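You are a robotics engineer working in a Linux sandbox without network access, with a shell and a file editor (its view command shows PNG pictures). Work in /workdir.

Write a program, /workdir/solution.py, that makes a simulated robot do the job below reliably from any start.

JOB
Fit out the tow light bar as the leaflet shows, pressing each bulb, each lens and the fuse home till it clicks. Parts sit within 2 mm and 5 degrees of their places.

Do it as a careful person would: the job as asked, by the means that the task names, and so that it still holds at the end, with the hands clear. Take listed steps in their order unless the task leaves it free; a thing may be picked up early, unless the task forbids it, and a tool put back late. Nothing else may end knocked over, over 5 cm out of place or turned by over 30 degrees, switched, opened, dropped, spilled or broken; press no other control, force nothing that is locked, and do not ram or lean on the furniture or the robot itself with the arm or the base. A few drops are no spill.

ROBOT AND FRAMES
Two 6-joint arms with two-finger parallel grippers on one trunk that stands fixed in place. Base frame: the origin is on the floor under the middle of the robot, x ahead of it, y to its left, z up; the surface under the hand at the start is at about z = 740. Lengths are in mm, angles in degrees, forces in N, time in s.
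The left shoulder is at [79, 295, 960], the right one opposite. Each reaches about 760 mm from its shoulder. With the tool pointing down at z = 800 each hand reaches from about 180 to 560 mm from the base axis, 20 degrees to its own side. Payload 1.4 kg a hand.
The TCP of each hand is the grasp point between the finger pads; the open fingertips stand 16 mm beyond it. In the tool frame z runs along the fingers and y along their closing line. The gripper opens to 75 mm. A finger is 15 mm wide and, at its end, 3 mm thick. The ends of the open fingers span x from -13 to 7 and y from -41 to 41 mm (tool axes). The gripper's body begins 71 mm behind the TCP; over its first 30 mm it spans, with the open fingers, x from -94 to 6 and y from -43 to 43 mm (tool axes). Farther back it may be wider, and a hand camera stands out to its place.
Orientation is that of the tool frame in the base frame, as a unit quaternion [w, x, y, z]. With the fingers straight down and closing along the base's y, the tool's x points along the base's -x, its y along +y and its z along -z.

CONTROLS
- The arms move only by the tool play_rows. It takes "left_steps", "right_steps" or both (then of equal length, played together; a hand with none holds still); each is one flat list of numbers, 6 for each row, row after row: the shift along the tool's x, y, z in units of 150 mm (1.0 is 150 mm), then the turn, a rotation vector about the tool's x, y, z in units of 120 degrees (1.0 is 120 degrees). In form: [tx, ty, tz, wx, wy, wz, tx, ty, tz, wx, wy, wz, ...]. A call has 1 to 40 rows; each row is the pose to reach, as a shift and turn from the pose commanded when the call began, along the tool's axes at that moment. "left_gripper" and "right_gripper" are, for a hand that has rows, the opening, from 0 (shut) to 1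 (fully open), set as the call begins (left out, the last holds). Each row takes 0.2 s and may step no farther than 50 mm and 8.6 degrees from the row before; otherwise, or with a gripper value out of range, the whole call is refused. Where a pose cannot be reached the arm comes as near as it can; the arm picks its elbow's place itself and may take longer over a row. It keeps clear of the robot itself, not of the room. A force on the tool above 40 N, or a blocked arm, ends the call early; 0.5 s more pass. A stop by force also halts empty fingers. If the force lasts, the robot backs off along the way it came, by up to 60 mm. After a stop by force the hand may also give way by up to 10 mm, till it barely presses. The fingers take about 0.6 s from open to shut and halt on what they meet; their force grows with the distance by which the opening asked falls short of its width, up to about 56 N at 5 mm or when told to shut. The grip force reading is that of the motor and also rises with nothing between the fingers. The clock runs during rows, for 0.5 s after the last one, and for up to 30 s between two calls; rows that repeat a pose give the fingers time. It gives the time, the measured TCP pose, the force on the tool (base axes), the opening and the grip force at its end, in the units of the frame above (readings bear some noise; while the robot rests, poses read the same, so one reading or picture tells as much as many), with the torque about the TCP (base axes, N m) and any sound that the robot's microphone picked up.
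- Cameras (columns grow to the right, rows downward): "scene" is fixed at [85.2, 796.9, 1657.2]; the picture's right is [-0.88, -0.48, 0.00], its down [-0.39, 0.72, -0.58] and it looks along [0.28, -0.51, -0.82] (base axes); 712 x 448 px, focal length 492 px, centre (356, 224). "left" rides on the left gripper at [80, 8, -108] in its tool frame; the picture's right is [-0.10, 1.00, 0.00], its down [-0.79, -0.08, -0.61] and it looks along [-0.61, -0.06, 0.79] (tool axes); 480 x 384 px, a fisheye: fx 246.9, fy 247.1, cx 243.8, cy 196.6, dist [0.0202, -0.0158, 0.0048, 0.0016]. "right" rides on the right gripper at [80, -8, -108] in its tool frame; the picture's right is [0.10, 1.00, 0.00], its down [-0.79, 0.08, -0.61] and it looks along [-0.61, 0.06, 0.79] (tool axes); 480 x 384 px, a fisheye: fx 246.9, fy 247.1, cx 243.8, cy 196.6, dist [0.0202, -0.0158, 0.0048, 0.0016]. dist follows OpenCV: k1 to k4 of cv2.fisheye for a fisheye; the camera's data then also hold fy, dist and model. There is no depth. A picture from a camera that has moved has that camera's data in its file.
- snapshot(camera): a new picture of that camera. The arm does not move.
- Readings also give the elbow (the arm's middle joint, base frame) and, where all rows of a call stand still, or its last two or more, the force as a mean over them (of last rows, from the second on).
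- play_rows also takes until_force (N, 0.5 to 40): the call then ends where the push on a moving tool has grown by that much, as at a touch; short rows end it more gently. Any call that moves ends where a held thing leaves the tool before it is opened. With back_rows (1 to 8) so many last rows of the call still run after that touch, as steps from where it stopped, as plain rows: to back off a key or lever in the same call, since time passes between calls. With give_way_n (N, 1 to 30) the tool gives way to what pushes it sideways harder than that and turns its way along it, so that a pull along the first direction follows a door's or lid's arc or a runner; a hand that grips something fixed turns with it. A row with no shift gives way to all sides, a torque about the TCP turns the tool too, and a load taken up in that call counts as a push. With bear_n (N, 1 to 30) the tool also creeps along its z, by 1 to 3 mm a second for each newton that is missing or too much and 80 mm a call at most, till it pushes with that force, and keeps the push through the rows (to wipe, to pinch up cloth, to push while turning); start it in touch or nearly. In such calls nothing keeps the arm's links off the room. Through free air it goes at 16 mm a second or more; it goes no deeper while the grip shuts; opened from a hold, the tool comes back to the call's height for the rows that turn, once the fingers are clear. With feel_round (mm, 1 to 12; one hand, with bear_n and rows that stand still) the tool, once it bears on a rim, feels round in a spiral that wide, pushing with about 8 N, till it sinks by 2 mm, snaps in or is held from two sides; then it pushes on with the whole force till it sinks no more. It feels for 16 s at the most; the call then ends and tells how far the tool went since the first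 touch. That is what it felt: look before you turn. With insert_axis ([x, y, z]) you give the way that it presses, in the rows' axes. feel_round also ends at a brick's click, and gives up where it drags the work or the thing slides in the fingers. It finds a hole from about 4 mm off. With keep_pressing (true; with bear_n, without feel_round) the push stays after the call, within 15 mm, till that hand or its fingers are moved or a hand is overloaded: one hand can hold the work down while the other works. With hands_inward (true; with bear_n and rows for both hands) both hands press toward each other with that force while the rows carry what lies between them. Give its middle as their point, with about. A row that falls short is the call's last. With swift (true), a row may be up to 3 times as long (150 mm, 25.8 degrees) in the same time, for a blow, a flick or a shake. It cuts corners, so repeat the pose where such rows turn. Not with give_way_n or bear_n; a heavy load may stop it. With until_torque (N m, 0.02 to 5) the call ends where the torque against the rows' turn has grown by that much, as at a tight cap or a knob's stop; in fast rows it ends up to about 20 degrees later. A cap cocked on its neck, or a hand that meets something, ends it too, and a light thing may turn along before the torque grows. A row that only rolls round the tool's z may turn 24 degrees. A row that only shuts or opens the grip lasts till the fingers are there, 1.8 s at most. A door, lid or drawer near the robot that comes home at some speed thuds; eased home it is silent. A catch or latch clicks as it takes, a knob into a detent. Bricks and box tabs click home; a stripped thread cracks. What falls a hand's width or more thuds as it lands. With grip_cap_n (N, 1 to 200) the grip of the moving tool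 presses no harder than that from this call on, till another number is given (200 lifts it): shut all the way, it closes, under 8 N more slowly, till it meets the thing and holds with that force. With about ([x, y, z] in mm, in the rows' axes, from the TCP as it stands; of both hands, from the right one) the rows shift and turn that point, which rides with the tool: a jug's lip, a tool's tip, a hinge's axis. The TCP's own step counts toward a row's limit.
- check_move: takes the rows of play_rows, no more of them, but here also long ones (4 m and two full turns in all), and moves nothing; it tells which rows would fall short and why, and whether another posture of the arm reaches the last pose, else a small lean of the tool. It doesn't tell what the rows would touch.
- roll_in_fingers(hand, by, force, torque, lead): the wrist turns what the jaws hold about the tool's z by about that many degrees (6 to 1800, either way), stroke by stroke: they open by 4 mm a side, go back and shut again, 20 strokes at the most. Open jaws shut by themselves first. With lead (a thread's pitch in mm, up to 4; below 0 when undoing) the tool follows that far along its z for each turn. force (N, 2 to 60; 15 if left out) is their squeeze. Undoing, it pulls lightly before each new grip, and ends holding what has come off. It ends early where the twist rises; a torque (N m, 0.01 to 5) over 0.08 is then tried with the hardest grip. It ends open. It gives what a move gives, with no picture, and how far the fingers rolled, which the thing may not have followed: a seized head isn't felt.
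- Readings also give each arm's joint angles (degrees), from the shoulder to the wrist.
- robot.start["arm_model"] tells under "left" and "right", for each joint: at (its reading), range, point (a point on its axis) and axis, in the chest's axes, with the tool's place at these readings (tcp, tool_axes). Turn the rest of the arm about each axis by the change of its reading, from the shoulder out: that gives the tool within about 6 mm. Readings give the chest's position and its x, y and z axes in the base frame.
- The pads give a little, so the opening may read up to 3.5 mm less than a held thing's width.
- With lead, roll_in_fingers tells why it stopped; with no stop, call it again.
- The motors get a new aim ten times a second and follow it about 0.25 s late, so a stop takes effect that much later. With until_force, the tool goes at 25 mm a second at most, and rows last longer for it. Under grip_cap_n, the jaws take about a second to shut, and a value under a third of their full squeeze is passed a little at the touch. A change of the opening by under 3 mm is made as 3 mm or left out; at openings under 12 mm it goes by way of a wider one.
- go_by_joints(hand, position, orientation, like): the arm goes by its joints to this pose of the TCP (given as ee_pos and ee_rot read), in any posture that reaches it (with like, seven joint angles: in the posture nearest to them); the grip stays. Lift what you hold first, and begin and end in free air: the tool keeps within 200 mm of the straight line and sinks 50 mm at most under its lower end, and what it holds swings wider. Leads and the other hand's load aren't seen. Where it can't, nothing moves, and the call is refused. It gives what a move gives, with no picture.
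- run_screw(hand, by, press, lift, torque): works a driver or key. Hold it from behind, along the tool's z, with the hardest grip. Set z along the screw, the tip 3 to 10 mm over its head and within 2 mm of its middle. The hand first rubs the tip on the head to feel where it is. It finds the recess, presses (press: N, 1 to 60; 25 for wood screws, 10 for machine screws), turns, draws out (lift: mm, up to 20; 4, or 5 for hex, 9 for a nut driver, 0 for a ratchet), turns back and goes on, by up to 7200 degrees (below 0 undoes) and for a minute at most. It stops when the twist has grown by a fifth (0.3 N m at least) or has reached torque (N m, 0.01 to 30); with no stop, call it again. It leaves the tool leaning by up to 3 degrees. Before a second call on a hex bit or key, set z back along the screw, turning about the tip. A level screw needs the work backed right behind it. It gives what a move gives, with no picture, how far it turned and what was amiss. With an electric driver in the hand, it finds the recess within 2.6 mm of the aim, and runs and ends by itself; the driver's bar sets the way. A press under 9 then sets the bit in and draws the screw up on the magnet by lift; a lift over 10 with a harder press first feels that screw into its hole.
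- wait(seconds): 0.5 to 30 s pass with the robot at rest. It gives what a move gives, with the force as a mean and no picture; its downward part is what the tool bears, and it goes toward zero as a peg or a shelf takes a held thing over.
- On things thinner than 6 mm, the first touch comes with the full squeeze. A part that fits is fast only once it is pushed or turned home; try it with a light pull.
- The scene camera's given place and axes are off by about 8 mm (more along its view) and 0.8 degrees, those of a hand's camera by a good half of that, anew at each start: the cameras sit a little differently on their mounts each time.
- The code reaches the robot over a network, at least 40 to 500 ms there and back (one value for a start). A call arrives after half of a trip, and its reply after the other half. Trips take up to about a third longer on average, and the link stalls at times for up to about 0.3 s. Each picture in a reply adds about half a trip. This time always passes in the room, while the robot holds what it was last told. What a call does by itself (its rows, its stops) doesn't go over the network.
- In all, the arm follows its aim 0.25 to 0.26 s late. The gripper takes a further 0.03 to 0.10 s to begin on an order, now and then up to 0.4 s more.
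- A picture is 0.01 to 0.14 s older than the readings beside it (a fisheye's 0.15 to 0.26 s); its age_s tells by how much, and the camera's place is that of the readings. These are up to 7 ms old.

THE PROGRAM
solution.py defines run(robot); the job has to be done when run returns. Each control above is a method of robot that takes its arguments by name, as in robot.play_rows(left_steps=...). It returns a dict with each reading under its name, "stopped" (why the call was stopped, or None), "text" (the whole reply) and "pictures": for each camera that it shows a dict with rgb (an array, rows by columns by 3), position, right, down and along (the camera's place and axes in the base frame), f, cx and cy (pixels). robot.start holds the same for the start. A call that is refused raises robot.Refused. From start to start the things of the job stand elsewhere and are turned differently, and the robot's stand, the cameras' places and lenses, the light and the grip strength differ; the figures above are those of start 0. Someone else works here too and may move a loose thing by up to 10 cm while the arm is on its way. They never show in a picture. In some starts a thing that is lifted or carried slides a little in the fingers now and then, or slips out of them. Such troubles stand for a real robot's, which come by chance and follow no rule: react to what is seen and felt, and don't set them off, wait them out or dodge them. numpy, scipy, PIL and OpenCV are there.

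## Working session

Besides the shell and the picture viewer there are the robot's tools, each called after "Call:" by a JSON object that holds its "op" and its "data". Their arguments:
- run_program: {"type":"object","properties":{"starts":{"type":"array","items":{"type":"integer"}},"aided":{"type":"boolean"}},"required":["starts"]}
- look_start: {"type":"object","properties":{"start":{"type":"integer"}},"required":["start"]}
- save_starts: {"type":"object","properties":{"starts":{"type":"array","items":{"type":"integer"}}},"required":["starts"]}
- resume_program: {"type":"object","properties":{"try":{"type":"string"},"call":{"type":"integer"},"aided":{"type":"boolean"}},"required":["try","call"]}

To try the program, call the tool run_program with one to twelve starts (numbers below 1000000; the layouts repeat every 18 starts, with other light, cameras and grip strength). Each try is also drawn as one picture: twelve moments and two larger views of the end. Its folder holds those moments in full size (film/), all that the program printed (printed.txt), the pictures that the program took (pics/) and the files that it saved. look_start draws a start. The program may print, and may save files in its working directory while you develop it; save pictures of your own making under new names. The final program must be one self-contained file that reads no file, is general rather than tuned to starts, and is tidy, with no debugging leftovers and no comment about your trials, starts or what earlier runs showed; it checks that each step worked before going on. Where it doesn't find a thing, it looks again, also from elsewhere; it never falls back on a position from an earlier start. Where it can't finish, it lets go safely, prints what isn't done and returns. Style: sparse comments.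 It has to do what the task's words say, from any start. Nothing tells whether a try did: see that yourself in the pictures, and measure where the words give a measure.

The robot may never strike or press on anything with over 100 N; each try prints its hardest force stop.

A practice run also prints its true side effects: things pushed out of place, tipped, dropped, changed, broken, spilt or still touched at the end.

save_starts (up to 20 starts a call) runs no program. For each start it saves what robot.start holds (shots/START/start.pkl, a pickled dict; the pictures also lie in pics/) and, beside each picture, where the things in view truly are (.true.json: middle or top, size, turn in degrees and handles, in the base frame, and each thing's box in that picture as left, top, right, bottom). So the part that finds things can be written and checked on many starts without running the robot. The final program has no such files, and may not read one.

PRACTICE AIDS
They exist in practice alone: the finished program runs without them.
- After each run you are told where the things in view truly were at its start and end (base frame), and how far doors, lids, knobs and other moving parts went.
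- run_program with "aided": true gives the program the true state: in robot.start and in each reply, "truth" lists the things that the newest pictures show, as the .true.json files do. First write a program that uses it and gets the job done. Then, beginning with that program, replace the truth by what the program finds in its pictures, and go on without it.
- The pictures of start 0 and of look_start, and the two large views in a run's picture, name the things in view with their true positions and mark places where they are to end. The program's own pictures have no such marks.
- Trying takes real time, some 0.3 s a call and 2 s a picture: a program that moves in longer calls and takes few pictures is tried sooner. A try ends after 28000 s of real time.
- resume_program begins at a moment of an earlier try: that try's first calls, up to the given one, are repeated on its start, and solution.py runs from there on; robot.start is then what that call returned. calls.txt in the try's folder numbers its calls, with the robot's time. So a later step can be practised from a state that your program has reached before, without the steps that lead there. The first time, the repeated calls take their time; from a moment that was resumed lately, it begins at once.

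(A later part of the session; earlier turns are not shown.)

```bash
cd /workdir && cat src/f_parts.py
```

```text
# --------------------------------------------------------------- the parts

class Solid:
    """A prism with round corners, given by its extents in the frame of a pose."""

    def __init__(self, pose, xs, ys, zs, radius=0.0):
        low, high = np.array([xs, ys, zs], float).T
        self.into, self.half, self.radius = inv(pose @ shift(*(low + high) / 2)), (high - low) / 2, radius

    def local(self, points):
        return points @ self.into[:3, :3].T + self.into[:3, 3]

    def distance(self, points):
        x, y, z = np.moveaxis(np.abs(self.local(points)) - self.half + (self.radius, self.radius, 0), -1, 0)
        side = np.hypot(np.maximum(x, 0), np.maximum(y, 0)) + np.minimum(np.maximum(x, y), 0) - self.radius
        return np.hypot(np.maximum(side, 0), np.maximum(z, 0)) + np.minimum(np.maximum(side, z), 0)

    def hides(self, eye, points, margin=0.0):
        start = self.local(eye)
        way = self.local(points) - start + 1e-9
        middle, half = -start / way, (self.half + margin - 0.2 * self.radius) / np.abs(way)
        return (middle - half).max(axis=-1).clip(0) < (middle + half).min(axis=-1).clip(None, 1)


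def rod(radius, low, high):
    return (-radius, radius), (-radius, radius), (low, high), radius


def lathe(*profile):
    return np.vstack([circle(radius, 40, z) for radius, z in profile])


@dataclass
class Pinch:
    """Ways to take a part as it lies that will do to move it across the table."""

    along: float            # the middle of the pinch on the part's axis
    width: float
    headings: tuple = tuple(range(0, 180, 15))
    breadth: float = 0.0    # how much a skew widens it
    slopes: tuple = (0,)
    shorts: tuple = (0,)    # how far short of the middle the fingers may stay


@dataclass(eq=False)
class Kind:
    """A kind of part in one attitude on the table. Its z points up once it is fitted."""

    name: str
    pieces: list            # convex point sets, the colour mix that rises outward, the heights that show
    bodies: list
    tint: tuple             # the mix of log colours that tells it from the wood
    blob: tuple             # least and most radius of that colour from above
    pinches: list           # the first is the one square to its axis
    foot: float             # how far its lower end is under the origin
    rest: float             # height of the origin on the table
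    pad: tuple              # where the pinch sits between the fingers
    squeeze: float
    lean: float = 20 * DEG  # the tool's best angle to its axis
    lying: float = 0.0
    spins: int = 24
    skew: float = 0.01      # how freely it turns between the pads, other than round their line
    close_up: list = None
    righted: "Kind" = None  # if it has fallen over, what a quarter turn makes of it

    @property
    def upright(self):
        return self.righted.upright if self.righted else self

    @property
    def sideways(self):
        return np.sin(self.lying) > 0.5

    @property
    def width(self):
        return self.pinches[0].width

    @property
    def shapes(self):
        return [points for points, _, _ in self.pieces]

    @property
    def hull(self):
        return np.vstack(self.shapes + [circle(body[3], 40, body[2][0]) for body in self.bodies if len(body) > 3])

    @property
    def top(self):
        return max(body[2][1] for body in self.bodies)

    @property
    def slack(self):
        """How it may sit in the fingers, by the tool's axes: as usual, after sliding, and when taken askew."""
        skew = self.skew
        return [(1, 0.3, 1, skew, 0.025, skew), (4, 0.3, 4, skew, 0.1, skew), (1.5, 0.3, 1.5, 6 * skew, 0.025, 6 * skew)]

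    def resting(self, x, y, yaw=0.0):
        return shift(x, y, self.rest) @ spin(yaw) @ frame(rot([0, self.lying, 0]))

    def outline(self, view, pose):
        rows = []
        for points, mix, (low, high) in self.pieces:
            edges = silhouette(view.eye(pose), points, mix, 1.5)
            rows.append(edges[(edges[:, 2] > low) & (edges[:, 2] < high)])
        return np.vstack(rows)

    def details(self, view, pose):
        """The edges that show from close by, against any background."""
        return np.vstack([silhouette(view.eye(pose), points, GREY, 1.5) for points in self.close_up or self.shapes])


def lens(name, mix, tint):
    dome = lathe((25.6, -16), (25.6, 5.7), (24.1, 14.8), (20.5, 25.5), (14.9, 34.3), (8.5, 39.2))
    return Kind(name, [(dome, mix, WHOLE)], [rod(25.6, -16, 18), rod(22, 18, 32), rod(15, 32, 41)], tint, (11, 40),
                [Pinch(0, 51, shorts=(0, 8))], foot=16.0, rest=16.0, pad=(0, 0, 9.5), squeeze=30)


def fallen_lens(kind):
    side = replace(kind, pinches=[Pinch(-3, 51, (-10, 0, 10), 20)], lying=105 * DEG, rest=26.7, pad=(0, 0, 5), righted=kind)
    return side, replace(side, pinches=[Pinch(-3, 51)], lying=180 * DEG, rest=41.0, righted=side)


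WHOLE = (-np.inf, np.inf)
PALE = (0, 0, 1)
WHITE = lens("white lens", -COOL, PALE)
RED = lens("red lens", (-0.6, 0.6, 0), (1, -1, 0))
AMBER = lens("amber lens", (-0.5, 0, 0.5), (0, 1, -1))
CUP = Kind("cup", [(lathe((21.9, 3)), -COOL, WHOLE)], [rod(21.9, -14, 3)], None, None,
           [Pinch(0, 43, shorts=(0, 7, 12))], foot=14.0, rest=14.0, pad=(0, 0, 8), squeeze=30,
           close_up=[lathe((21.7, 3)), lathe((20.1, 3)), lathe((21.6, 3), (21.6, -14))])
CUP_ON_EDGE = replace(CUP, pieces=[(lathe((21.9, 3), (21.9, -14)), -COOL, WHOLE)], pinches=[Pinch(-5.5, 43, (-10, 0, 10), 17)],
                      lying=90 * DEG, rest=21.9, righted=CUP)
CUP_OVERTURNED = replace(CUP, pieces=[(lathe((21.9, -14)), -COOL, WHOLE)], pinches=[Pinch(-7, 43, shorts=(0, 7))],
                         lying=180 * DEG, rest=3.0, righted=CUP_ON_EDGE)
BULB = Kind("bulb", [(lathe((6, -16.5), (10.9, -7.5), (12.5, -1.5), (12.3, 3.5), (10.8, 8.5), (8, 12.5), (1.5, 14.8)),
                      -COOL, (-15, np.inf)),
                     (lathe((6.4, -30.5), (6.6, -16.5)), (-0.3, -0.7, 0.7), (-np.inf, -17.5))],
            [rod(12.5, -9, 9), rod(8, -30.5, 15)], PALE, (5, 18),
            [Pinch(0, 25, range(-45, 46, 15), slopes=range(-30, 31, 15), shorts=(-4, 0, 4)),
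             Pinch(-8, 46, (75, 90, 105), shorts=(-4, 0, 4))],
            foot=30.5, rest=12.5, pad=(-1, 0, 5), squeeze=25, lean=45 * DEG, lying=79 * DEG, skew=0.035)
FUSE = Kind("fuse", [(corners((-4.1, 4.1), (-14.4, 14.4), (-10.7, 10.7)), (1, -1, 0), WHOLE)]
            + [(corners((-0.3, 0.3), (4.4 * side, 12.5 * side), (-23.3, -10.7)), -COOL, (-np.inf, -13.5))
               for side in (1, -1)],
            [((-4.1, 4.1), (-14.4, 14.4), (-23.3, 10.7))], (-1, 1, 0), (4, 20),
            [Pinch(0, 29, (-24, -12, 0, 12, 24), 21, shorts=(-5, 0, 5)), Pinch(-6.3, 34, (78, 90, 102), 29, shorts=(-7, 7))],
            foot=23.3, rest=4.4, pad=(-2, 0, 11), squeeze=35, lean=55 * DEG, lying=90 * DEG, spins=2)
KINDS = CUP, BULB, WHITE, RED, AMBER, FUSE
FALLEN = CUP_ON_EDGE, CUP_OVERTURNED, *fallen_lens(WHITE), *fallen_lens(RED), *fallen_lens(AMBER)


@dataclass(eq=False)
class Part:
    kind: Kind
    pose: np.ndarray
    belief: float = 0.0
    clarity: float = 0.0    # how well the latest views showed its pose

    @property
    def place(self):
        return self.pose[:3, 3]

    @property
    def yaw(self):
        return np.arctan2(-self.pose[0, 1], self.pose[1, 1])

    @property
    def on_bar(self):
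        return self.place[2] > BAR_TOP + 8

    def solids(self):
        return [Solid(self.pose, *body) for body in self.kind.bodies]

    def is_like(self, other):
        turned = self.kind.sideways and abs(wrap(self.yaw - other.yaw)) > 25 * DEG
        return self.kind is other.kind and norm(self.place - other.place) < 7 and not turned

    def overlaps(self, other):
        return norm((self.place - other.place)[:2]) < 0.4 * (self.kind.width + other.kind.width)
```

```bash
cd /workdir && cat src/j_plan.py
```

```text
# ---------------------------------------------------------------- planning

HOVER, FINGER_GAP, GRAZE = 70.0, 5.0, 5.0
PRESS_OPENING, PRESS_POINT, HARDEST_PRESS = 5.0, np.array([3.0, 0.0, FINGERTIP]), 36.0


@dataclass(eq=False)
class Slot:
    """A place on the bar, with the heights of a part's foot where it enters and where it is home."""

    kind: Kind
    place: np.ndarray
    mouth: float
    home: float
    name: str
    touch: float = 4.0      # the push that tells it from a miss
    drop: float = 3.0       # from how far above its home the part is let go

    @property
    def pose(self):
        return shift(*self.place[:2], self.home + self.kind.foot)

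    def holds(self, foot):
        return norm((foot - self.place)[:2]) < 8 and foot[2] < self.mouth - 5


def leaflet_steps():
    def at_sockets(kind, numbers, mouth, home, **more):
        return [Slot(kind, SOCKETS[n], mouth, home, f"{kind.name} {n + 1}", **more) for n in numbers]

    lenses = [at_sockets(kind, numbers, 56.0, 40.0, touch=2.5)
              for kind, numbers in ((WHITE, [2]), (RED, [1, 3]), (AMBER, [0, 4]))]
    return [at_sockets(CUP, range(5), SOCKET_TOP, BAR_TOP, touch=2.0, drop=7.0), at_sockets(BULB, range(5), SOCKET_TOP, 42.3),
            *lenses, [Slot(FUSE, HOLDER, HOLDER[2], 41.0, "fuse")]]


@dataclass
class Move:
    cost: float
    arm: Arm = None
    part: Part = None
    grip: np.ndarray = None     # the tool in the part's frame
    width: float = 0.0
    opening: float = 0.0
    goal: np.ndarray = None
    slot: Slot = None

    def tool_at(self, height):
        """The pose of the tool that has the foot of its load at this height over the slot."""
        return shift(z=height - self.slot.home) @ self.goal @ inv(self.arm.load.pose)


LEANS = np.arange(-40, 77, 4) * DEG


def true_grips(kind):
    """Grips square to the part's axis, by lean and by turn round that axis."""
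    leaning = frame(tool_axes(0.0, LEANS)) @ shift(*-np.array(kind.pad))
    return spin(np.linspace(0, 2 * np.pi, kind.spins, endpoint=False)) @ leaning[:, None]


# Pinches that will do to move a part across the table: the middle of the pinch along the part's axis, its width,
# how much a skew widens it, the headings and side slopes that are allowed, and how far short the fingers may stay.
PINCHES = {
    CUP: [(0, 43, 0, range(0, 180, 15), [0], (0, 7, 12))],
    BULB: [(0, 25, 0, range(-45, 46, 15), range(-30, 31, 15), (-4, 0, 4)), (-8, 46, 0, (75, 90, 105), [0], (-4, 0, 4))],
    FUSE: [(0, 29, 21, (-24, -12, 0, 12, 24), [0], (-5, 0, 5)), (-6.3, 34, 29, (78, 90, 102), [0], (-7, 7))],
}


def rough_grips(kind):
    """Grips on a part as it lies, with their widths, openings and costs."""
    rest, rows = kind.resting(0, 0), []
    for along, width, breadth, headings, slopes, shorts in PINCHES.get(kind, [(0, 51, 0, range(0, 180, 15), [0], (0, 8))]):
        for heading, flip, slope, short in itertools.product(headings, (0, 180), slopes, shorts):
            skew = (heading - np.median(headings)) * DEG * bool(kind.lying)
            place = shift(*(rest @ (0, 0, along, 1))[:3]) @ spin((heading + flip) * DEG) @ shift(x=-short)
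            for tilt in range(-44, 53, 8):
                tool = place @ frame(rot([slope * DEG, 0, 0]) @ tool_axes(0.0, tilt * DEG)) @ shift(*-np.array(kind.pad))
                opening = width + breadth * abs(np.sin(skew)) + 2 * FINGER_GAP
                lowest = apply(tool, FINGER_POINTS[:, :3] + np.outer(FINGER_POINTS[:, 3], (0, opening / 2, 0)))[:, 2].min()
                cost = 2 * bool(along) + (skew / 0.5) ** 2 + (short / 5) ** 2
                rows.append((inv(rest) @ shift(z=np.clip(2 - lowest, 0, 4)) @ tool, width, opening, cost))
    return [np.array(column) for column in zip(*rows)]


def strain(arm, tools, openings, solids):
    """How awkward it is to bring the open hand straight down to each of these poses; grazing is a last resort."""
    cost = np.full(tools.shape[:-2], np.inf)
    able = (tools[..., 2, 2] < -0.2) & (np.abs(tools[..., 2, 1]) < 0.6)
    able[able] = joint_room(joints_for(inv(arm.model.placed()) @ tools[able])) > -5 * DEG
    if not able.any():
        return cost
    tools, balls = tools[able], arm.balls(np.broadcast_to(openings, able.shape)[able])
    q = arm.model.joints(np.array([tools, shift(z=HOVER) @ tools]))
    limit = joint_room(q).min(axis=0) / DEG
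    heights = (apply(tools, balls[..., :3])[..., 2] - balls[..., 3]).min(axis=-1)
    gap = np.where((heights > -1) & (limit > 0), 4 + 1.5 * heights, -np.inf)
    for read in arm.aim_at(q):
        to_robot = room(read, balls, robot_body(np.eye(4))) - 8
        gap = np.where(to_robot > -1, np.minimum(gap, to_robot), -np.inf)
    for rise in (0, 10, 25, 45, HOVER):
        clear = gap > -GRAZE
        gap[clear] = np.minimum(gap[clear], room(shift(z=rise) @ tools[clear], balls[clear], solids))
    awkward = (((9 - gap).clip(0) / 2.5) ** 2 + ((14 - limit).clip(0) / 5) ** 2 + (q[0, :, 4] / (30 * DEG)) ** 2
               + (q[0, :, 5] / (90 * DEG)) ** 2 + (tools[:, 2, 1] / 0.3) ** 2
               + 5 * ((-gap).clip(0) + (2 - limit).clip(0) + (0.5 - heights).clip(0)))
    cost[able] = np.where(gap > -GRAZE, awkward, np.inf)
    return cost


class Planner:
    """Chooses the next move: a part to its slot, or to a spot from which that can be done."""

    DETOUR = 8.0

    def __init__(self, arms, scene, random):
        self.arms, self.scene, self.random = arms, scene, random
        self.rough = {kind: rough_grips(kind) for kind in KINDS}
        self.mishaps = []

    def strains(self, part, grips, openings, more=()):
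        """The cost of each grip on a part, for each arm; after mishaps the choice is left partly to chance."""
        solids = [solid for solid in [*self.scene.obstacles(but=part), *more] if solid.distance(part.place) < 280]
        costs = np.array([strain(arm, part.pose @ grips, openings, solids) for arm in self.arms])
        return costs + sum(map(part.overlaps, self.mishaps)) * (2 + 4 * self.random.random(costs.shape))

    def fitting(self, part, slots, puts):
        kind, grips = part.kind, true_grips(part.kind)
        opening = kind.width + 2 * FINGER_GAP
        takes = self.strains(part, grips, opening)
        costs = takes.min(axis=-1) + puts.min(axis=-1) + ((LEANS - kind.lean) / (20 * DEG if kind.lying else 30 * DEG)) ** 2
        slot, arm, lean = best = np.unravel_index(np.argmin(costs), costs.shape)
        take, put = grips[lean, takes[arm, lean].argmin()], grips[lean, puts[best].argmin()]
        goal = slots[slot].pose @ put @ inv(take)
        return Move(costs[best], self.arms[arm], part, take, kind.width, opening, goal, slots[slot])

    def puts(self, slots):
        kind = slots[0].kind
        return np.array([self.strains(Part(kind, shift(z=slot.drop) @ slot.pose), true_grips(kind), kind.width + 2 * FINGER_GAP)
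                         for slot in slots])

    def spots(self, kind):
        """Free places on the table, near to where both arms reach."""
        points = table_grid(20.0, kind.rest).reshape(-1, 3)
        points = points[(points[:, 0] > TABLE_X[0] + 70) & (np.abs(points[:, 1]) < 520)]
        gap = np.min([solid.distance(points) for solid in self.scene.obstacles()], axis=0)
        middle = apply(self.scene.robot_base, np.array([[330, 0, TABLE_Z]]))
        worth = np.minimum(gap, 90) - 0.12 * norm(points - middle, axis=1) - 999 * (gap < kind.width / 2 + 25)
        spots = []
        for _ in range(7):
            best = points[np.argmax(worth)]
            worth[norm(points - best, axis=1) < 90] = -np.inf
            spots += [kind.resting(*best[:2], yaw) for yaw in np.arange(0, 360, 30) * DEG]
        return np.array(spots)

    def shifting(self, parts, slots):
        """The best move of one of the parts to a spot from which it can be fitted."""
        kind, moves = slots[0].kind, [Move(np.inf)]
        spots, puts, same = self.spots(kind), self.puts(slots), 1 if kind.lying else 12
        onward = np.repeat([self.fitting(Part(kind, spot), slots, puts).cost for spot in spots[::same]], same)
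        grips, widths, openings, roughness = self.rough[kind]
        for part in parts:
            solids = self.scene.obstacles(but=part)
            for arm, take in zip(self.arms, self.strains(part, grips, openings) + roughness):
                for n in np.argsort(take)[:min(8, np.isfinite(take).sum())]:
                    costs = take[n] + 0.5 * strain(arm, spots @ grips[n], openings[n], solids) + onward.clip(0, 40)
                    moves.append(Move(costs.min() + self.DETOUR, arm, part, grips[n], widths[n], openings[n],
                                      spots[costs.argmin()]))
        return min(moves, key=lambda move: move.cost)

    def laying(self, arm):
        """A move that puts what the arm holds back on the table."""
        kind, grip = arm.load.kind, inv(arm.load.pose)
        turns = spin(np.linspace(0, 2 * np.pi, kind.spins if kind.lying else 1, endpoint=False))
        goals = (self.spots(kind)[:, None] @ turns).reshape(-1, 4, 4)
        opening = arm.opening + 2 * FINGER_GAP
        goals = np.vstack([shift(z=rise) @ goals for rise in (0, 4, 10)])
        costs = strain(arm, goals @ grip, opening, self.scene.obstacles()) + 9 * (goals[:, 2, 3] - kind.rest)
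        if not np.isfinite(costs.min()):
            raise Trouble(f"no place to put the {kind.name} down")
        return Move(costs.min(), arm, None, grip, arm.opening, opening, goals[costs.argmin()])

    def pressing(self, part, last):
        """The arm and the pose with which the fingertips best push on a part's top: with no load on the wrist."""
        top, best = part.place + part.kind.top * UP, (np.inf, None, None)
        axes = tool_axes(np.arange(0, 360, 10)[:, None] * DEG, np.arange(4, 50, 4) * DEG).reshape(-1, 3, 3)
        tools = frame(axes, top) @ shift(*-PRESS_POINT)
        for arm, costs in zip(self.arms, self.strains(part, inv(part.pose) @ tools, PRESS_OPENING)):
            for n in np.flatnonzero(np.isfinite(costs)):
                q = arm.model.joints(tools[n])
                give = HARDEST_PRESS * arm.give(q, top)
                cost = costs[n] + 2 * (arm is not last) + (norm(give[3:]) / (8 * DEG)) ** 2 + 99 * (joint_room(q - give) < 0)
                best = min(best, (cost, arm, tools[n]), key=lambda choice: choice[0])
        if best[1] is None:
            raise Trouble(f"no way to press on the {part.kind.name}")
        return best[1:]

    def candidates(self, slots):
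        return [part for part in self.scene.loose if part.kind is slots[0].kind][:len(slots)]

    def rescuing(self, steps):
        """A move that fetches a part from where the fitted parts would fence it in."""
        fence = []
        for slots in steps:
            fence += [solid for slot in slots for solid in Part(slot.kind, slot.pose).solids()]
            grips, _, openings, roughness = self.rough[slots[0].kind]
            for part in self.candidates(slots):
                if abs(part.place[0]) < 170 and not part.on_bar:
                    now, later = ((self.strains(part, grips, openings, more) + roughness).min() for more in ((), fence))
                    if later > now + 4:
                        return self.shifting([part], slots)
        return Move(np.inf)

    def next_move(self, steps):
        slots = steps[0]
        parts = [part for part in self.scene.loose if part.on_bar] or self.candidates(slots)
        if parts and not parts[0].on_bar:
            rescue = self.rescuing(steps)
            if rescue.part:
                return rescue
        puts = self.puts(slots)
        moves = [Move(np.inf)] + [self.fitting(part, slots, puts) for part in parts]
        if parts and min(move.cost for move in moves) > self.DETOUR + 3:
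            moves.append(self.shifting(parts, slots))
        return min(moves, key=lambda move: move.cost)
```

```bash
cd /workdir && cat src/k_job.py
```

```text
# ----------------------------------------------------------------- the job

PARKED_SWIVEL = 65 * DEG
CLEAR_OF_RING = RING_Z + 9.0


def note(*words):
    pass


class Job:
    def __init__(self, robot):
        self.arms = [Arm(robot, "left"), Arm(robot, "right")]
        self.scene = Scene(self.arms[0].model.robot_base())
        self.random = np.random.default_rng(1)
        self.planner = Planner(self.arms, self.scene, self.random)
        self.steps = leaflet_steps()
        self.place = np.zeros(3)    # where the part being handled was last known to be
        self.clicks = 0             # those heard before it came to the bar

    # Getting about

    def park(self, arm):
        parked = tucked(arm.outward * PARKED_SWIVEL)
        if np.abs(arm.q - parked).max() > 8 * DEG:
            known = arm.model.sightings
            arm.follow(route(arm, self.scene, parked, arm.opening) if known else [tucked(arm.q[0]), parked])

    def go(self, arm, q, opening=FULL_OPENING):
        self.park(self.arms[arm is self.arms[0]])
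        waypoints = route(arm, self.scene, q, arm.opening if arm.load else max(opening, arm.opening))
        arm.follow(waypoints, opening=None if arm.load else opening)

    def look(self, arm):
        """A view, with the arm's pose corrected by the bar where that shows."""
        view = arm.look()
        solids = self.scene.parts()
        if arm.load:
            solids += [Solid(arm.pose @ arm.load.pose, *body) for body in arm.load.kind.bodies]
        fit = fit_bar(view, np.eye(4), [2, 2, 2, 0.005, 0.005, 0.005], (5, 3, 2, 1.5), solids)
        note("bar", fit.hits, fit.share, apply(fit.pose, arm.pose[None, :3, 3])[0] - arm.pose[:3, 3])
        if fit.hits > 60 and fit.share > 0.4:
            view.pose = inv(fit.pose) @ view.pose
            arm.model.learn(arm.q, view.pose, fit.information)
            arm.fix = view.pose @ inv(arm.model.tool(arm.q) @ arm.model.mount())
        return view

    # Finding things

    def sight_bar(self, arm, views):
        """Looks for the bar with an arm whose errors are not yet known."""
        view = arm.look()
        views.append(view)
        fit, rival = sorted(search_bar(view), key=lambda fit: abs(fit.pose[1, 3]) if arm.model.sightings else -fit.hits)[:2]
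        note("sight", arm.side, fit.hits, fit.share, rival.hits, fit.pose[:3, 3])
        if fit.hits < 80 or fit.share < 0.45:
            return False
        if arm.model.sightings or rival.hits < 0.87 * fit.hits:
            arm.model.learn(arm.q, inv(fit.pose) @ view.pose, fit.information)
        else:
            arm.model.guess = inv(fit.pose) @ arm.model.guess
        return True

    def find_bar(self, views):
        for swivel, arm in itertools.product((-20, 10, -50, -35, -5, 30), self.arms):
            self.park(self.arms[arm is self.arms[0]])
            arm.follow([tucked(arm.q[0]), tucked(arm.outward * swivel * DEG)], opening=FULL_OPENING)
            arm.model.learn_mount(arm.snapshot(), arm.opening)
            if self.sight_bar(arm, views):
                return arm
        raise Trouble("the bar is not in sight")

    def calibrate(self, arm, views):
        for _ in range(16):
            if len(arm.model.sightings) >= 7:
                return
            known = [arm.q] + [sighting[0] for sighting in arm.model.sightings]
            self.go(arm, Lookouts(arm, self.scene, self.random).for_bar(known))
            if not arm.model.mount_known:
                arm.model.learn_mount(arm.snapshot(), arm.opening)
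            self.sight_bar(arm, views)
        if len(arm.model.sightings) < 3:
            raise Trouble(f"the {arm.side} camera does not make out the bar")

    def survey(self, arm, points, views, most):
        for q in Lookouts(arm, self.scene, self.random).covering(points, views, most):
            self.go(arm, q)
            views.append(self.look(arm))

    def own_side(self, arm):
        points = np.vstack([table_grid(35.0, 8).reshape(-1, 3), corners((-58, 50), range(-280, 231, 12), (8,))])
        return points[(points[:, 0] < 240) & (arm.outward * (points[:, 1] - self.scene.robot_base[1, 3]) > -40)]

    def begin(self):
        for arm in self.arms:
            arm.model.learn_mount(arm.robot.start["pictures"][arm.side], arm.opening)
        views = []
        first = self.find_bar(views)
        for arm in sorted(self.arms, key=lambda arm: arm is not first):
            self.scene.robot_base = first.model.robot_base()
            if not arm.model.sightings and arm is not first:
                arm.model.guess = self.scene.robot_base @ arm.model.base
            self.calibrate(arm, views)
            for view in views:
                view.pose = view.arm.model.tool(view.q) @ view.arm.model.mount()
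            self.survey(arm, self.own_side(arm), views, 7)
        self.scene.robot_base = np.mean([arm.model.robot_base() for arm in self.arms], axis=0)
        self.scene.place_furniture(views)
        self.scene.update(views)
        return True

    def search(self):
        views = []
        for arm in self.arms:
            self.survey(arm, self.own_side(arm), views, 9)
        self.scene.place_furniture(views)
        self.scene.update(views)

    def inspect(self, arm, place, radius, most):
        views = []
        self.survey(arm, np.r_[place[:2], 8] + np.vstack([circle(r, 12) for r in (radius, radius / 2)]), views, most)
        self.scene.update(views)

    # Taking and putting down

    def check_load(self, arm, view=None):
        """Makes sure that the part is still held, and sees how."""
        load = arm.load
        self.place = (arm.pose @ load.pose)[:3, 3]
        if arm.opening < 0.6 * load.kind.width:
            arm.load = None
            raise Trouble(f"lost the {load.kind.name}")
        if view is not None:
            view = copy.copy(view)
            view.pose = arm.model.mount()
            pose, strength = match(view, load.pose, load.kind.details(view, load.pose), load.kind.slack, self.random)
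            note("held", strength, pose[:3, 3] - load.place, untwist(pose @ inv(load.pose))[3:] / DEG)
            load.pose = pose

    def hover(self, move):
        """Comes over the part, and sees that it lies as planned and has room round it."""
        arm, part, scene = move.arm, move.part, self.scene
        planned, above = part.pose, arm.model.joints(shift(z=HOVER) @ part.pose @ move.grip)
        self.go(arm, above)
        scene.update([self.look(arm)])
        note("hover", part.belief, 100 * part.clarity)
        if part in scene.loose and part.clarity < 0.2 and not part.on_bar:
            self.inspect(arm, part.place, 25, 2)
            self.go(arm, above)
            self.look(arm)
        if part not in scene.loose or norm((part.pose - planned)[:3, 3]) > 15:
            raise Trouble(f"the {part.kind.name} is no longer there")
        note("take", (part.pose - planned)[:3, 3], part.belief, 100 * part.clarity)
        if strain(arm, part.pose[None] @ move.grip, move.opening, scene.obstacles(but=part)) > move.cost + 8:
            raise Trouble(f"no room to take the {part.kind.name} this way")

    def take(self, move):
        arm, part = move.arm, move.part
        self.place = part.place
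        self.hover(move)
        tool = part.pose @ move.grip
        arm.glide(shift(z=HOVER - 10) @ tool, opening=move.opening)
        for height, within in ((28, 1.5), (0, 0.9)):
            arm.glide(shift(z=height) @ tool, 8.0)
            arm.settle(shift(z=height) @ tool, within)
        note("at", (arm.pose - tool)[:3, 3])
        if norm((arm.pose - tool)[:3, 3]) > 4:
            raise Trouble(f"the fingers do not get round the {part.kind.name}")
        arm.grip(0, 7, grip_cap_n=part.kind.squeeze)
        note("width", arm.opening)
        if not move.width - 5 < arm.opening < (move.width + 2 if move.slot else move.opening - 4):
            raise Trouble(f"the {part.kind.name} is not between the fingers as it should be")
        held = inv(arm.pose) @ part.pose
        held[1, 3] = inv(move.grip)[1, 3]
        self.scene.loose.remove(part)
        arm.load = Part(part.kind, held)
        arm.rise(30)
        self.check_load(arm, arm.look() if move.slot else None)
        arm.glide(shift(z=HOVER) @ tool)

    def release(self, arm):
        """Lets go of the load, and leaves it upward."""
        self.check_load(arm)
        arm.relax()
        arm.grip(arm.opening + 2 * FINGER_GAP + 2)
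        arm.load = None
        arm.rise(HOVER - 5)

    def set_down(self, move):
        arm, kind = move.arm, move.arm.load.kind
        tool = move.goal @ inv(arm.load.pose)
        self.go(arm, arm.model.joints(shift(z=HOVER) @ tool))
        self.check_load(arm)
        view = self.look(arm)
        view.cover(kind.hull, arm.pose @ arm.load.pose, 8)
        self.scene.update([view])
        if room(tool[None], arm.balls(move.opening), self.scene.obstacles())[0] < 2:
            raise Trouble("the spot is taken")
        arm.glide(shift(z=12) @ tool)
        arm.glide(tool, 4.0)
        arm.settle(tool, 1.5, 2)
        self.release(arm)
        self.scene.loose.append(Part(kind, kind.resting(*move.goal[:2, 3], Part(kind, move.goal).yaw), 1.0))
        arm.grip(FULL_OPENING)
        self.scene.update([self.look(arm)])

    # Fitting

    def lower(self, move, offset):
        """Lowers the load at an offset from its slot till it is deep enough or held up. Gives the way of its foot."""
        arm, slot = move.arm, move.slot
        fingers = hand_balls(arm.opening, arm.model.mount())[:len(FINGER_POINTS), :3]
        depth = max(slot.home + slot.drop, CLEAR_OF_RING - apply(move.tool_at(0), fingers)[:, 2].min())
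        arm.glide(shift(*offset) @ move.tool_at(slot.mouth + 6), 5.0)
        arm.settle(shift(*offset) @ move.tool_at(slot.mouth + 4), 0.7)
        trail = [arm.foot]
        while len(trail) < 15 and trail[-1][2] > depth + 1.5:
            if trail[-1][2] < slot.mouth - 3:
                offset = (trail[-1] - slot.place)[:2]
            arm.reach(shift(*offset) @ move.tool_at(max(trail[-1][2] - 4, depth - 1)), 2.0)
            trail.append(arm.foot)
            note(" step", offset, arm.foot - slot.place * (1, 1, 0), arm.reading[arm.side + "_ft_force"])
            if arm.push > slot.touch and trail[-1][2] > trail[-2][2] - 2:
                break
        return np.array(trail), trail[-1][2] <= depth + 1.5

    def insert(self, move):
        """Feels for the slot's mouth by touches, each where the mouth most likely is, and lets go once the load is in."""
        arm, slot = move.arm, move.slot
        self.go(arm, arm.model.joints(move.tool_at(slot.home + HOVER)))
        if slot.kind.width < 50:
            arm.glide(move.tool_at(slot.mouth + 18))
        self.check_load(arm, self.look(arm))
        if slot.kind.width > 50:
            arm.settle(move.tool_at(slot.home + 55), 1.5)
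        offsets = np.array(list(itertools.product(np.arange(-6, 6.1, 0.5), repeat=2)))
        odds = (1 + (norm(offsets, axis=1) / 2.2) ** 2 + (offsets @ arm.pose[:2, 1] / 2.2) ** 2) ** -2

        def nearness(points):
            return np.exp(-0.5 * (norm(offsets[:, None] - points, axis=-1).min(axis=1) / 1.1) ** 2)

        for _ in range(9):
            offset = offsets[np.argmax(odds)]
            trail, deep = self.lower(move, offset)
            if not deep and slot.holds(arm.foot):
                self.check_load(arm, arm.look())
                deep = (arm.pose @ arm.load.pose)[2, 2] > np.cos(6 * DEG)
            if deep:
                note("end", arm.foot - slot.place * (1, 1, 0), arm.push)
                return self.release(arm)
            note("touch", offset, arm.foot - slot.place * (1, 1, 0), arm.push)
            contacts = trail[trail[:, 2] < max(trail[-1, 2], slot.mouth) + 1] - slot.place
            odds *= (1 - 0.9 * nearness(contacts[:, :2])) * (1 - 0.4 * nearness(offset[None]))
            arm.glide(shift(z=slot.mouth + 12 - arm.foot[2]) @ arm.pose, 6.0, 0.0)
            self.check_load(arm, arm.look())
        raise Trouble(f"{slot.name} does not go in")

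    def press_home(self, part, last):
        """Pushes on the part's top with the fingertips, harder and harder till it clicks."""
        arm, tool = self.planner.pressing(part, last)
        top = tool[:3] @ np.r_[PRESS_POINT, 1]

        def tip():
            return arm.pose[:3] @ np.r_[PRESS_POINT, 1]

        self.go(arm, arm.model.joints(shift(z=40) @ tool), PRESS_OPENING)
        self.look(arm)
        arm.glide(shift(z=16) @ tool)
        arm.settle(shift(z=12) @ tool, 1.2, 2)
        arm.reach(shift(z=-12) @ tool, 4.0)
        height = tip()[2] - top[2]
        note("contact", arm.side, np.arccos(-tool[2, 2]) / DEG, tip() - top, arm.push)
        for force in np.arange(8, HARDEST_PRESS + 1, 4) if -5 < height < 14 else ():
            if self.has_clicked() or tip()[2] < top[2] - 18 or norm((tip() - top)[:2]) > 12:
                break
            arm.press(shift(z=tip()[2] - top[2]) @ tool, top, force)
            note(" press", force, tip() - top, arm.reading[arm.side + "_ft_force"], self.has_clicked())
        arm.press(arm.pose, top, 0.0, 12.0)
        arm.rise(HOVER - 20)
        return height > -5

    def has_clicked(self):
        return sum(arm.clicks for arm in self.arms) > self.clicks

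    def find_cup(self, part, arm):
        """Sees whether a cup is on the socket, and how it sits."""
        above = arm.q
        for _ in range(2):
            view = self.look(arm)
            if is_covered(view, part.place * (1, 1, 0)):
                sigmas = [(1, 1, 1, 0.03, 0.03, 0.01), (2, 2, 3, 0.15, 0.15, 0.01)]
                pose, strength = match(view, part.pose, CUP.details(view, part.pose), sigmas, self.random)
                note("seated", strength, pose[:3, 3] - part.place, np.arccos(pose[2, 2]) / DEG)
                if pose[2, 3] > part.place[2] + 4 or pose[2, 2] < np.cos(8 * DEG):
                    part.pose = pose
                return True
            self.go(arm, Lookouts(arm, self.scene, self.random).covering(part.place + circle(20, 12), [], 1)[0])
        return False

    def finish(self, slot, arm):
        """Sees to it that what was left at a slot is home; if it is not, it counts as loose again."""
        part = Part(slot.kind, slot.pose, 1.5)
        self.scene.fitted.append(part)
        for _ in range(2):
            there = self.attempt(self.find_cup if slot.kind is CUP else self.press_home, part, arm)
            if there and np.allclose(part.pose, slot.pose) if slot.kind is CUP else self.has_clicked():
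                return True
            if there is False:
                break
            self.planner.mishaps.append(copy.copy(part))
        self.scene.fitted.remove(part)
        if there is not False:
            self.scene.loose.append(part)
        note("TROUBLE", slot.name, "is not home", there)
        self.attempt(self.inspect, arm, slot.place, 110, 3)
        return False

    # The work

    def carry(self, move):
        self.take(move)
        (self.insert if move.slot else self.set_down)(move)
        return True

    def get_clear(self, arm):
        """Frees the hand after trouble. A part that is down in a slot, or stuck, is left where it is."""
        arm.relax()
        if arm.load:
            self.check_load(arm)
            if any(slot.holds(arm.foot) for slot in self.steps[0]):
                self.release(arm)
        elif arm.opening < FULL_OPENING - 6 and arm.pose[2, 3] < 75:
            arm.grip(arm.opening + 2 * FINGER_GAP)
        for _ in range(4):
            if arm.pose[2, 3] < 120:
                arm.reach(shift(z=min(35, 135 - arm.pose[2, 3])) @ arm.pose, 8.0)
        if arm.load:
            self.check_load(arm, arm.look())
            self.set_down(self.planner.laying(arm))

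    def attempt(self, step, *arguments):
        """Gives what the step gives; after trouble, None, with both hands empty and clear."""
        try:
            return step(*arguments)
        except Trouble as trouble:
            note("TROUBLE", trouble)
        for arm in self.arms:
            for tries_left in range(4, -1, -1):
                try:
                    self.get_clear(arm)
                    break
                except Trouble as trouble:
                    note("TROUBLE", "in recovery:", trouble)
                    if not tries_left:
                        raise

    def advance(self):
        """Makes one move, and tells whether it filled a slot."""
        slots, move = self.steps[0], self.planner.next_move(self.steps)
        if move.part is None:
            note("TROUBLE", "none to be had", slots[0].kind.name)
            self.attempt(self.search)
            return False
        note("MOVE", move.part.kind.name, move.part.place, move.arm.side, move.cost, move.slot.name if move.slot else move.goal[:3, 3], np.arccos(-(move.goal @ move.grip)[2, 2]) / DEG)
        self.clicks = sum(arm.clicks for arm in self.arms)
        carried = self.attempt(self.carry, move)
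        if not carried:
            self.planner.mishaps.append(copy.copy(move.part))
        for slot in slots:
            if norm((slot.place - self.place)[:2]) < 15:
                if move.part in self.scene.loose:
                    self.scene.loose.remove(move.part)
                if self.finish(slot, move.arm):
                    slots.remove(slot)
                    return True
        if not carried:
            self.attempt(self.inspect, move.arm, self.place, 110, 3)
        return False

    def work(self):
        if not any(self.attempt(self.begin) for _ in range(3)):
            raise Trouble("the table could not be surveyed")
        while self.steps:
            if not any(self.advance() for _ in range(12)):
                raise Trouble(f"no {self.steps[0][0].kind.name} could be fitted")
            self.steps = [slots for slots in self.steps if slots]


def run(robot):
    job = Job(robot)
    try:
        job.work()
    except Trouble as trouble:
        print("Stopped:", trouble)
        print("Not fitted:", ", ".join(slot.name for slots in job.steps for slot in slots))
    for arm in job.arms:
        try:
            job.park(arm)
        except Trouble as trouble:
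            print("Not parked:", trouble)
```

```bash
cd /workdir && cat src/g_scene.py src/i_survey.py
```

```text
# --------------------------------------------------------------- the scene

TABLE_X, TABLE_Y = (-395.0, 330.0), (-640.0, 600.0)
TABLE = Solid(np.eye(4), TABLE_X, TABLE_Y, (-50, 0))
CELL = 2.0
RACK, LEAFLET = ((-20, 20), (-152.5, 152.5)), ((0, 40), (-216, 216))
RACK_TOP, LEAFLET_LEAN = 19.0, 30 * DEG


def robot_body(base):
    """The robot's mounting plate and shoulders."""
    return [Solid(base, (-200, 165), (-445, 445), (845, 905))] + [
        Solid(base @ shift(60, y), *rod(75, 900, 1020)) for y in (-297, 297)]


def table_grid(step, z):
    return np.stack(np.broadcast_arrays(np.arange(*TABLE_X, step)[:, None], np.arange(*TABLE_Y, step), z), -1)


def sharpness(eyes, points):
    """How well a place is seen: 1 from 250 mm straight above."""
    distance = norm(eyes - points, axis=-1)
    return ((eyes - points)[..., 2] / distance).clip(0) ** 2 * 250 / distance.clip(150)


def room(tools, balls, solids):
    """How near the balls come to any solid, for each pose of the tool."""
    points = apply(tools, balls[..., :3])
    radii = np.broadcast_to(balls[..., 3], points.shape[:-1])
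    gaps = np.full(len(points), 60.0)
    for solid in solids:
        near = solid.distance(tools[:, :3, 3] - 100 * tools[:, :3, 2]) < 200
        gaps[near] = np.minimum(gaps[near], (solid.distance(points[near]) - radii[near]).min(axis=-1))
    return gaps


def plan_view(view, z):
    """The table from above as log colours over that of the wood, and where that is known."""
    pixels = view.pixels(table_grid(CELL, z))
    tone, known = np.log(view.colours(pixels).clip(0) + 12), view.is_free(pixels)
    wood = np.log(np.median(view.rgb[view.free > 0], axis=0) + 12) if view.free.any() else 0
    return tone - wood, known


def peaks(score, least, apart):
    top = cv2.dilate(score, np.ones((2 * int(apart / CELL) + 1,) * 2))
    _, _, _, middles = cv2.connectedComponentsWithStats(((score == top) & (score > least)).astype(np.uint8))
    return middles[1:, ::-1].round().astype(int)


def ring_contrast(plan, known, radius):
    grey, total = (plan @ COOL).astype(np.float32), 0
    for way in circle(1 / CELL, 24)[:, :2]:
        inner, outer = (tuple(-np.round(way * r).astype(int)) for r in (radius - 1, radius + 3))
        step = (np.roll(grey, inner, (0, 1)) - np.roll(grey, outer, (0, 1))).clip(-0.1, 0.2)
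        total = total + step * np.roll(known, outer, (0, 1)) / (24 * 0.2)
    return total


def fit_part(kind, views, pose, reaches, freedom=12.0):
    sigma = [freedom, freedom, 1.0, 0.01, 0.01, 0.4 if kind.sideways else 0.001]
    return Fit(views, pose, kind.outline, sigma, reaches, 6.0)


def spot_parts(view):
    """Guesses at the parts that a view of the bare table shows."""
    level = 15.0
    plan, known = plan_view(view, level)
    grid = table_grid(CELL, level)
    known &= sharpness(view.pose[:3, 3], grid) > 0.12
    for kind in KINDS:
        if kind.tint is None:
            spots = peaks(ring_contrast(plan, known, kind.width / 2), 0.35, 16)
        else:
            patches = cv2.morphologyEx(np.uint8(plan @ kind.tint > 0.65), cv2.MORPH_CLOSE, np.ones((3, 3))) * known
            radii = CELL * cv2.distanceTransform(patches, cv2.DIST_L2, 5)
            spots = [spot for spot in peaks(radii, kind.blob[0], 12) if radii[tuple(spot)] < kind.blob[1]]
        for spot in spots:
            x, y, _ = view.on_level(view.pixels(grid[tuple(spot)]), kind.rest + 3)
            yaws = np.arange(0, 360, 45) * DEG if kind.sideways else [0]
            fit = max((fit_part(kind, [view], kind.resting(x, y, yaw), (7, 4, 2.5, 2)) for yaw in yaws),
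                      key=lambda fit: fit.hits)
            if fit.share > 0.25:
                yield Part(kind, fit.pose)


def match_board(evidence, extents, margin, yaws):
    """Where a rectangle fits best on a plan of evidence for it."""
    span = np.arange(-250, 251, CELL)
    cells = np.stack(np.broadcast_arrays(span[:, None], span, 0), -1)
    best = (-np.inf, None)
    for yaw in yaws:
        inside = Solid(spin(yaw), *extents, (-99, 99)).distance(cells)
        behind = (cells @ spin(yaw)[:3, 0] > extents[0][1]) & (margin > 20)
        kernel = (inside < 0) - 1.0 * ((inside >= 0) & (inside < margin) & ~behind)
        score = cv2.filter2D(evidence, -1, kernel, borderType=cv2.BORDER_CONSTANT)
        at = np.unravel_index(np.argmax(score), score.shape)
        best = max(best, (score[at] / np.sum(inside < 0), shift(*table_grid(CELL, 0)[at]) @ spin(yaw)), key=lambda b: b[0])
    return best[1] if best[0] > 0.35 else None


class Scene:
    def __init__(self, robot_base):
        self.robot_base = robot_base
        self.rack = self.leaflet = None
        self.loose, self.fitted = [], []

    def furniture(self):
        here = np.eye(4)
        solids = [Solid(here, BAR_X, BAR_Y, (0, BAR_TOP), 6),
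                  Solid(shift(*HOLDER[:2]), (-7.5, 7.5), (-17.5, 17.5), (0, HOLDER[2]))] + robot_body(self.robot_base)
        solids += [Solid(shift(y=y), (-66, 55), (-15, 15), (0, 13)) for y in (190, -230)]
        for socket in SOCKETS:
            solids += [Solid(shift(*socket), *rod(31, 0, RING_Z + 3)), Solid(shift(*socket), *rod(9.6, 0, SOCKET_TOP))]
        if self.rack is not None:
            solids.append(Solid(self.rack, *RACK, (0, RACK_TOP)))
        if self.leaflet is not None:
            solids.append(Solid(self.leaflet @ frame(rot([0, LEAFLET_LEAN, 0])), (-4, 180), (-220, 220), (-4, 305)))
        return solids

    def obstacles(self, but=None):
        unknown = [Solid(np.eye(4), (80, 400), (-450, 450), (0, 270))] if self.leaflet is None else []
        return self.furniture() + unknown + self.parts(but)

    def parts(self, but=None):
        return [solid for part in self.loose + self.fitted if part is not but for solid in part.solids()]

    def bare(self, view):
        """The view with only those pixels left that would show the bare table."""
        rows, columns = np.indices(view.free.shape)[:, ::2, ::2]
        ground = view.on_level(np.stack([columns, rows], -1) + 0.5, 0)
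        keep = TABLE.distance(ground) < 0.1
        for solid in self.furniture() + [solid for part in self.fitted for solid in part.solids()]:
            keep[keep] = ~solid.hides(view.pose[:3, 3], ground[keep], 1.5)
        view = copy.copy(view)
        view.free = view.free & keep.repeat(2, axis=0).repeat(2, axis=1)
        return view

    def place_furniture(self, views):
        known, self.rack, self.leaflet = (self.rack, self.leaflet), None, None
        tan = pale = weight = 0
        for view in map(self.bare, views):
            (high, shown), (low, _) = plan_view(view, RACK_TOP), plan_view(view, 0)
            trust = shown * sharpness(view.pose[:3, 3], table_grid(CELL, 0)) ** 2
            tan = tan + trust * ((high[..., 0] > 0.3) & (np.abs(high[..., 2] - high[..., 0]) < 0.3))
            pale = pale + trust * (low[..., 2] > 0.65)
            weight = weight + trust
        behind = table_grid(CELL, 0)[..., 0] > BAR_X[1]
        found = (match_board(tan / (weight + 1e-3), RACK, 8, np.arange(-30, 30.1, 1) * DEG),
                 match_board(pale / (weight + 1e-3) * behind, LEAFLET, 25, np.arange(-30, 30.1, 1.5) * DEG))
        self.rack, self.leaflet = (old if new is None else new for old, new in zip(known, found))

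    def shown(self, view, part):
        """The share of a part's outline that stands out against the bare table."""
        edges = apply(part.pose, part.kind.outline(view, part.pose)[:, :3])
        shown = view.is_free(view.pixels(edges))
        for other in self.loose:
            if other.belief > 1 and 30 < norm(other.place - part.place) < 150:
                for solid in other.solids():
                    shown &= ~solid.hides(view.pose[:3, 3], edges)
        return shown.mean()

    def update(self, views):
        """Adds what the views show, and weighs each loose part by how well its outline fits."""
        views = [self.bare(view) for view in views]
        spotted = [list(spot_parts(view)) for view in views]
        for guess in itertools.chain(*spotted):
            if not any(part.is_like(guess) for part in self.loose):
                self.loose.append(copy.copy(guess))
        for part in self.loose:
            belief, part.clarity = min(part.belief, 1.5), 0.0
            for view, guesses in zip(views, spotted):
                sharp = min(sharpness(view.pose[:3, 3], part.place), 0.8)
                shown = self.shown(view, part) if sharp > 0.1 and not part.on_bar else 0
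                if shown > 0.3:
                    starts = [part.pose] + [guess.pose for guess in guesses if part.is_like(guess)]
                    fit = max((fit_part(part.kind, [view], start, (5, 3, 2, 2), 4.0) for start in starts),
                              key=lambda fit: fit.hits)
                    belief += 6 * (fit.share / shown - 0.38) * shown * min(sharp / 0.3, 1)
                    if fit.share / shown > 0.4 and fit.share * sharp > max(part.clarity, 0.1):
                        part.clarity, part.pose = fit.share * sharp, fit.pose
            part.belief = belief
        parts, self.loose = self.loose, []
        for part in sorted(parts, key=lambda part: -part.belief):
            if part.belief > 0.3 and not any(part.overlaps(other) for other in self.loose):
                self.loose.append(part)


def route(arm, scene, goal, opening):
    """Joint waypoints to the goal, drawing the arm in and up as far as is needed."""
    solids, balls = scene.obstacles() + [TABLE], arm.balls(opening)
    for share in (0, 0.2, 0.4, 0.7, 1):
        stops = [arm.q] + [q + share * (tucked(q[0]) - q) for q in (arm.q, goal)] + [goal]
        path = np.vstack([np.linspace(a, b, n) for a, b, n in zip(stops, stops[1:], (10, 50, 10))])
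        gaps = np.minimum(room(arm.model.tool(path), balls, solids), room(arm.aim_at(path), balls, robot_body(np.eye(4))))
        if gaps.min() >= min(25, gaps[0] - 4, gaps[-1] - 4):
            break
    return stops[1:] if share else [goal]


class Lookouts:
    """Safe postures to take pictures from."""

    def __init__(self, arm, scene, random):
        low, high = (-70, 200, -110, -100, -35), (95, 640, 110, 100, 40)
        swivel, reach, height, turn, tilt = random.uniform(low, high, (4000, 5)).T
        swivel = arm.outward * swivel * DEG
        places = np.c_[reach * np.cos(swivel), reach * np.sin(swivel), height]
        q = joints_for(frame(tool_axes(swivel + turn * DEG, tilt * DEG), places))
        q = q[(joint_room(q) > 8 * DEG) & (np.abs(q[:, 4]) < 30 * DEG)]
        tools = arm.model.tool(q)
        safe = room(tools, arm.balls(FULL_OPENING), scene.obstacles()) > 45
        self.q = q[safe & (tools[:, 1, 3] > TABLE_Y[0]) & (tools[:, 1, 3] < TABLE_Y[1])]
        self.cameras = arm.model.tool(self.q) @ arm.model.mount()
        self.solids = scene.furniture() + [solid for part in scene.fitted for solid in part.solids()]
        self.lens = View(arm.robot.start["pictures"][arm.side], arm.model.mount())
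        cover_hand(self.lens, np.eye(4), FULL_OPENING)
        self.lens.free = cv2.erode(self.lens.free, np.ones((41, 41)), borderValue=0)

    def sight(self, points, cameras, solids=()):
        """How well each camera shows each point."""
        eyes = cameras[:, None, :3, 3]
        shown = self.lens.is_free(self.lens.pixels(apply(inv(cameras), points), self.lens.pose))
        for solid in solids:
            near = solid.distance(points) < 130
            shown[:, near] &= ~solid.hides(eyes, points[near])
        return shown * sharpness(eyes, points)

    def for_bar(self, known):
        """A posture that shows much of the bar and differs from the known ones."""
        worth = self.sight(BAR_CREASES[::7, :3], self.cameras).clip(0, 1.2).sum(axis=1)
        novelty = np.min([norm((self.q - q) * (2, 1.5, 1, 1, 1.5, 0.6), axis=1) for q in known], axis=0)
        return self.q[np.argmax(np.minimum(worth, (0.55 if len(known) > 1 else 0.9) * worth.max()) * novelty)]

    def covering(self, points, views, most):
        """Postures that, with the views at hand, show each point about twice."""
        need = np.full(len(points), 1.2)
        for view in views:
            need -= self.sight(points, view.pose[None], self.solids)[0].clip(0, 0.6)
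        gains, chosen = self.sight(points, self.cameras, self.solids).clip(0, 0.6), []
        for _ in range(most):
            worth = np.minimum(gains, need.clip(0)).sum(axis=1)
            best = np.argmax(worth)
            if worth[best] < 0.015 * len(points):
                break
            chosen.append(self.q[best])
            need = need - gains[best]
            gains[norm(self.cameras[:, :3, 3] - self.cameras[best, :3, 3], axis=1) < 80] = 0
        return sorted(chosen, key=lambda q: q[0])
```

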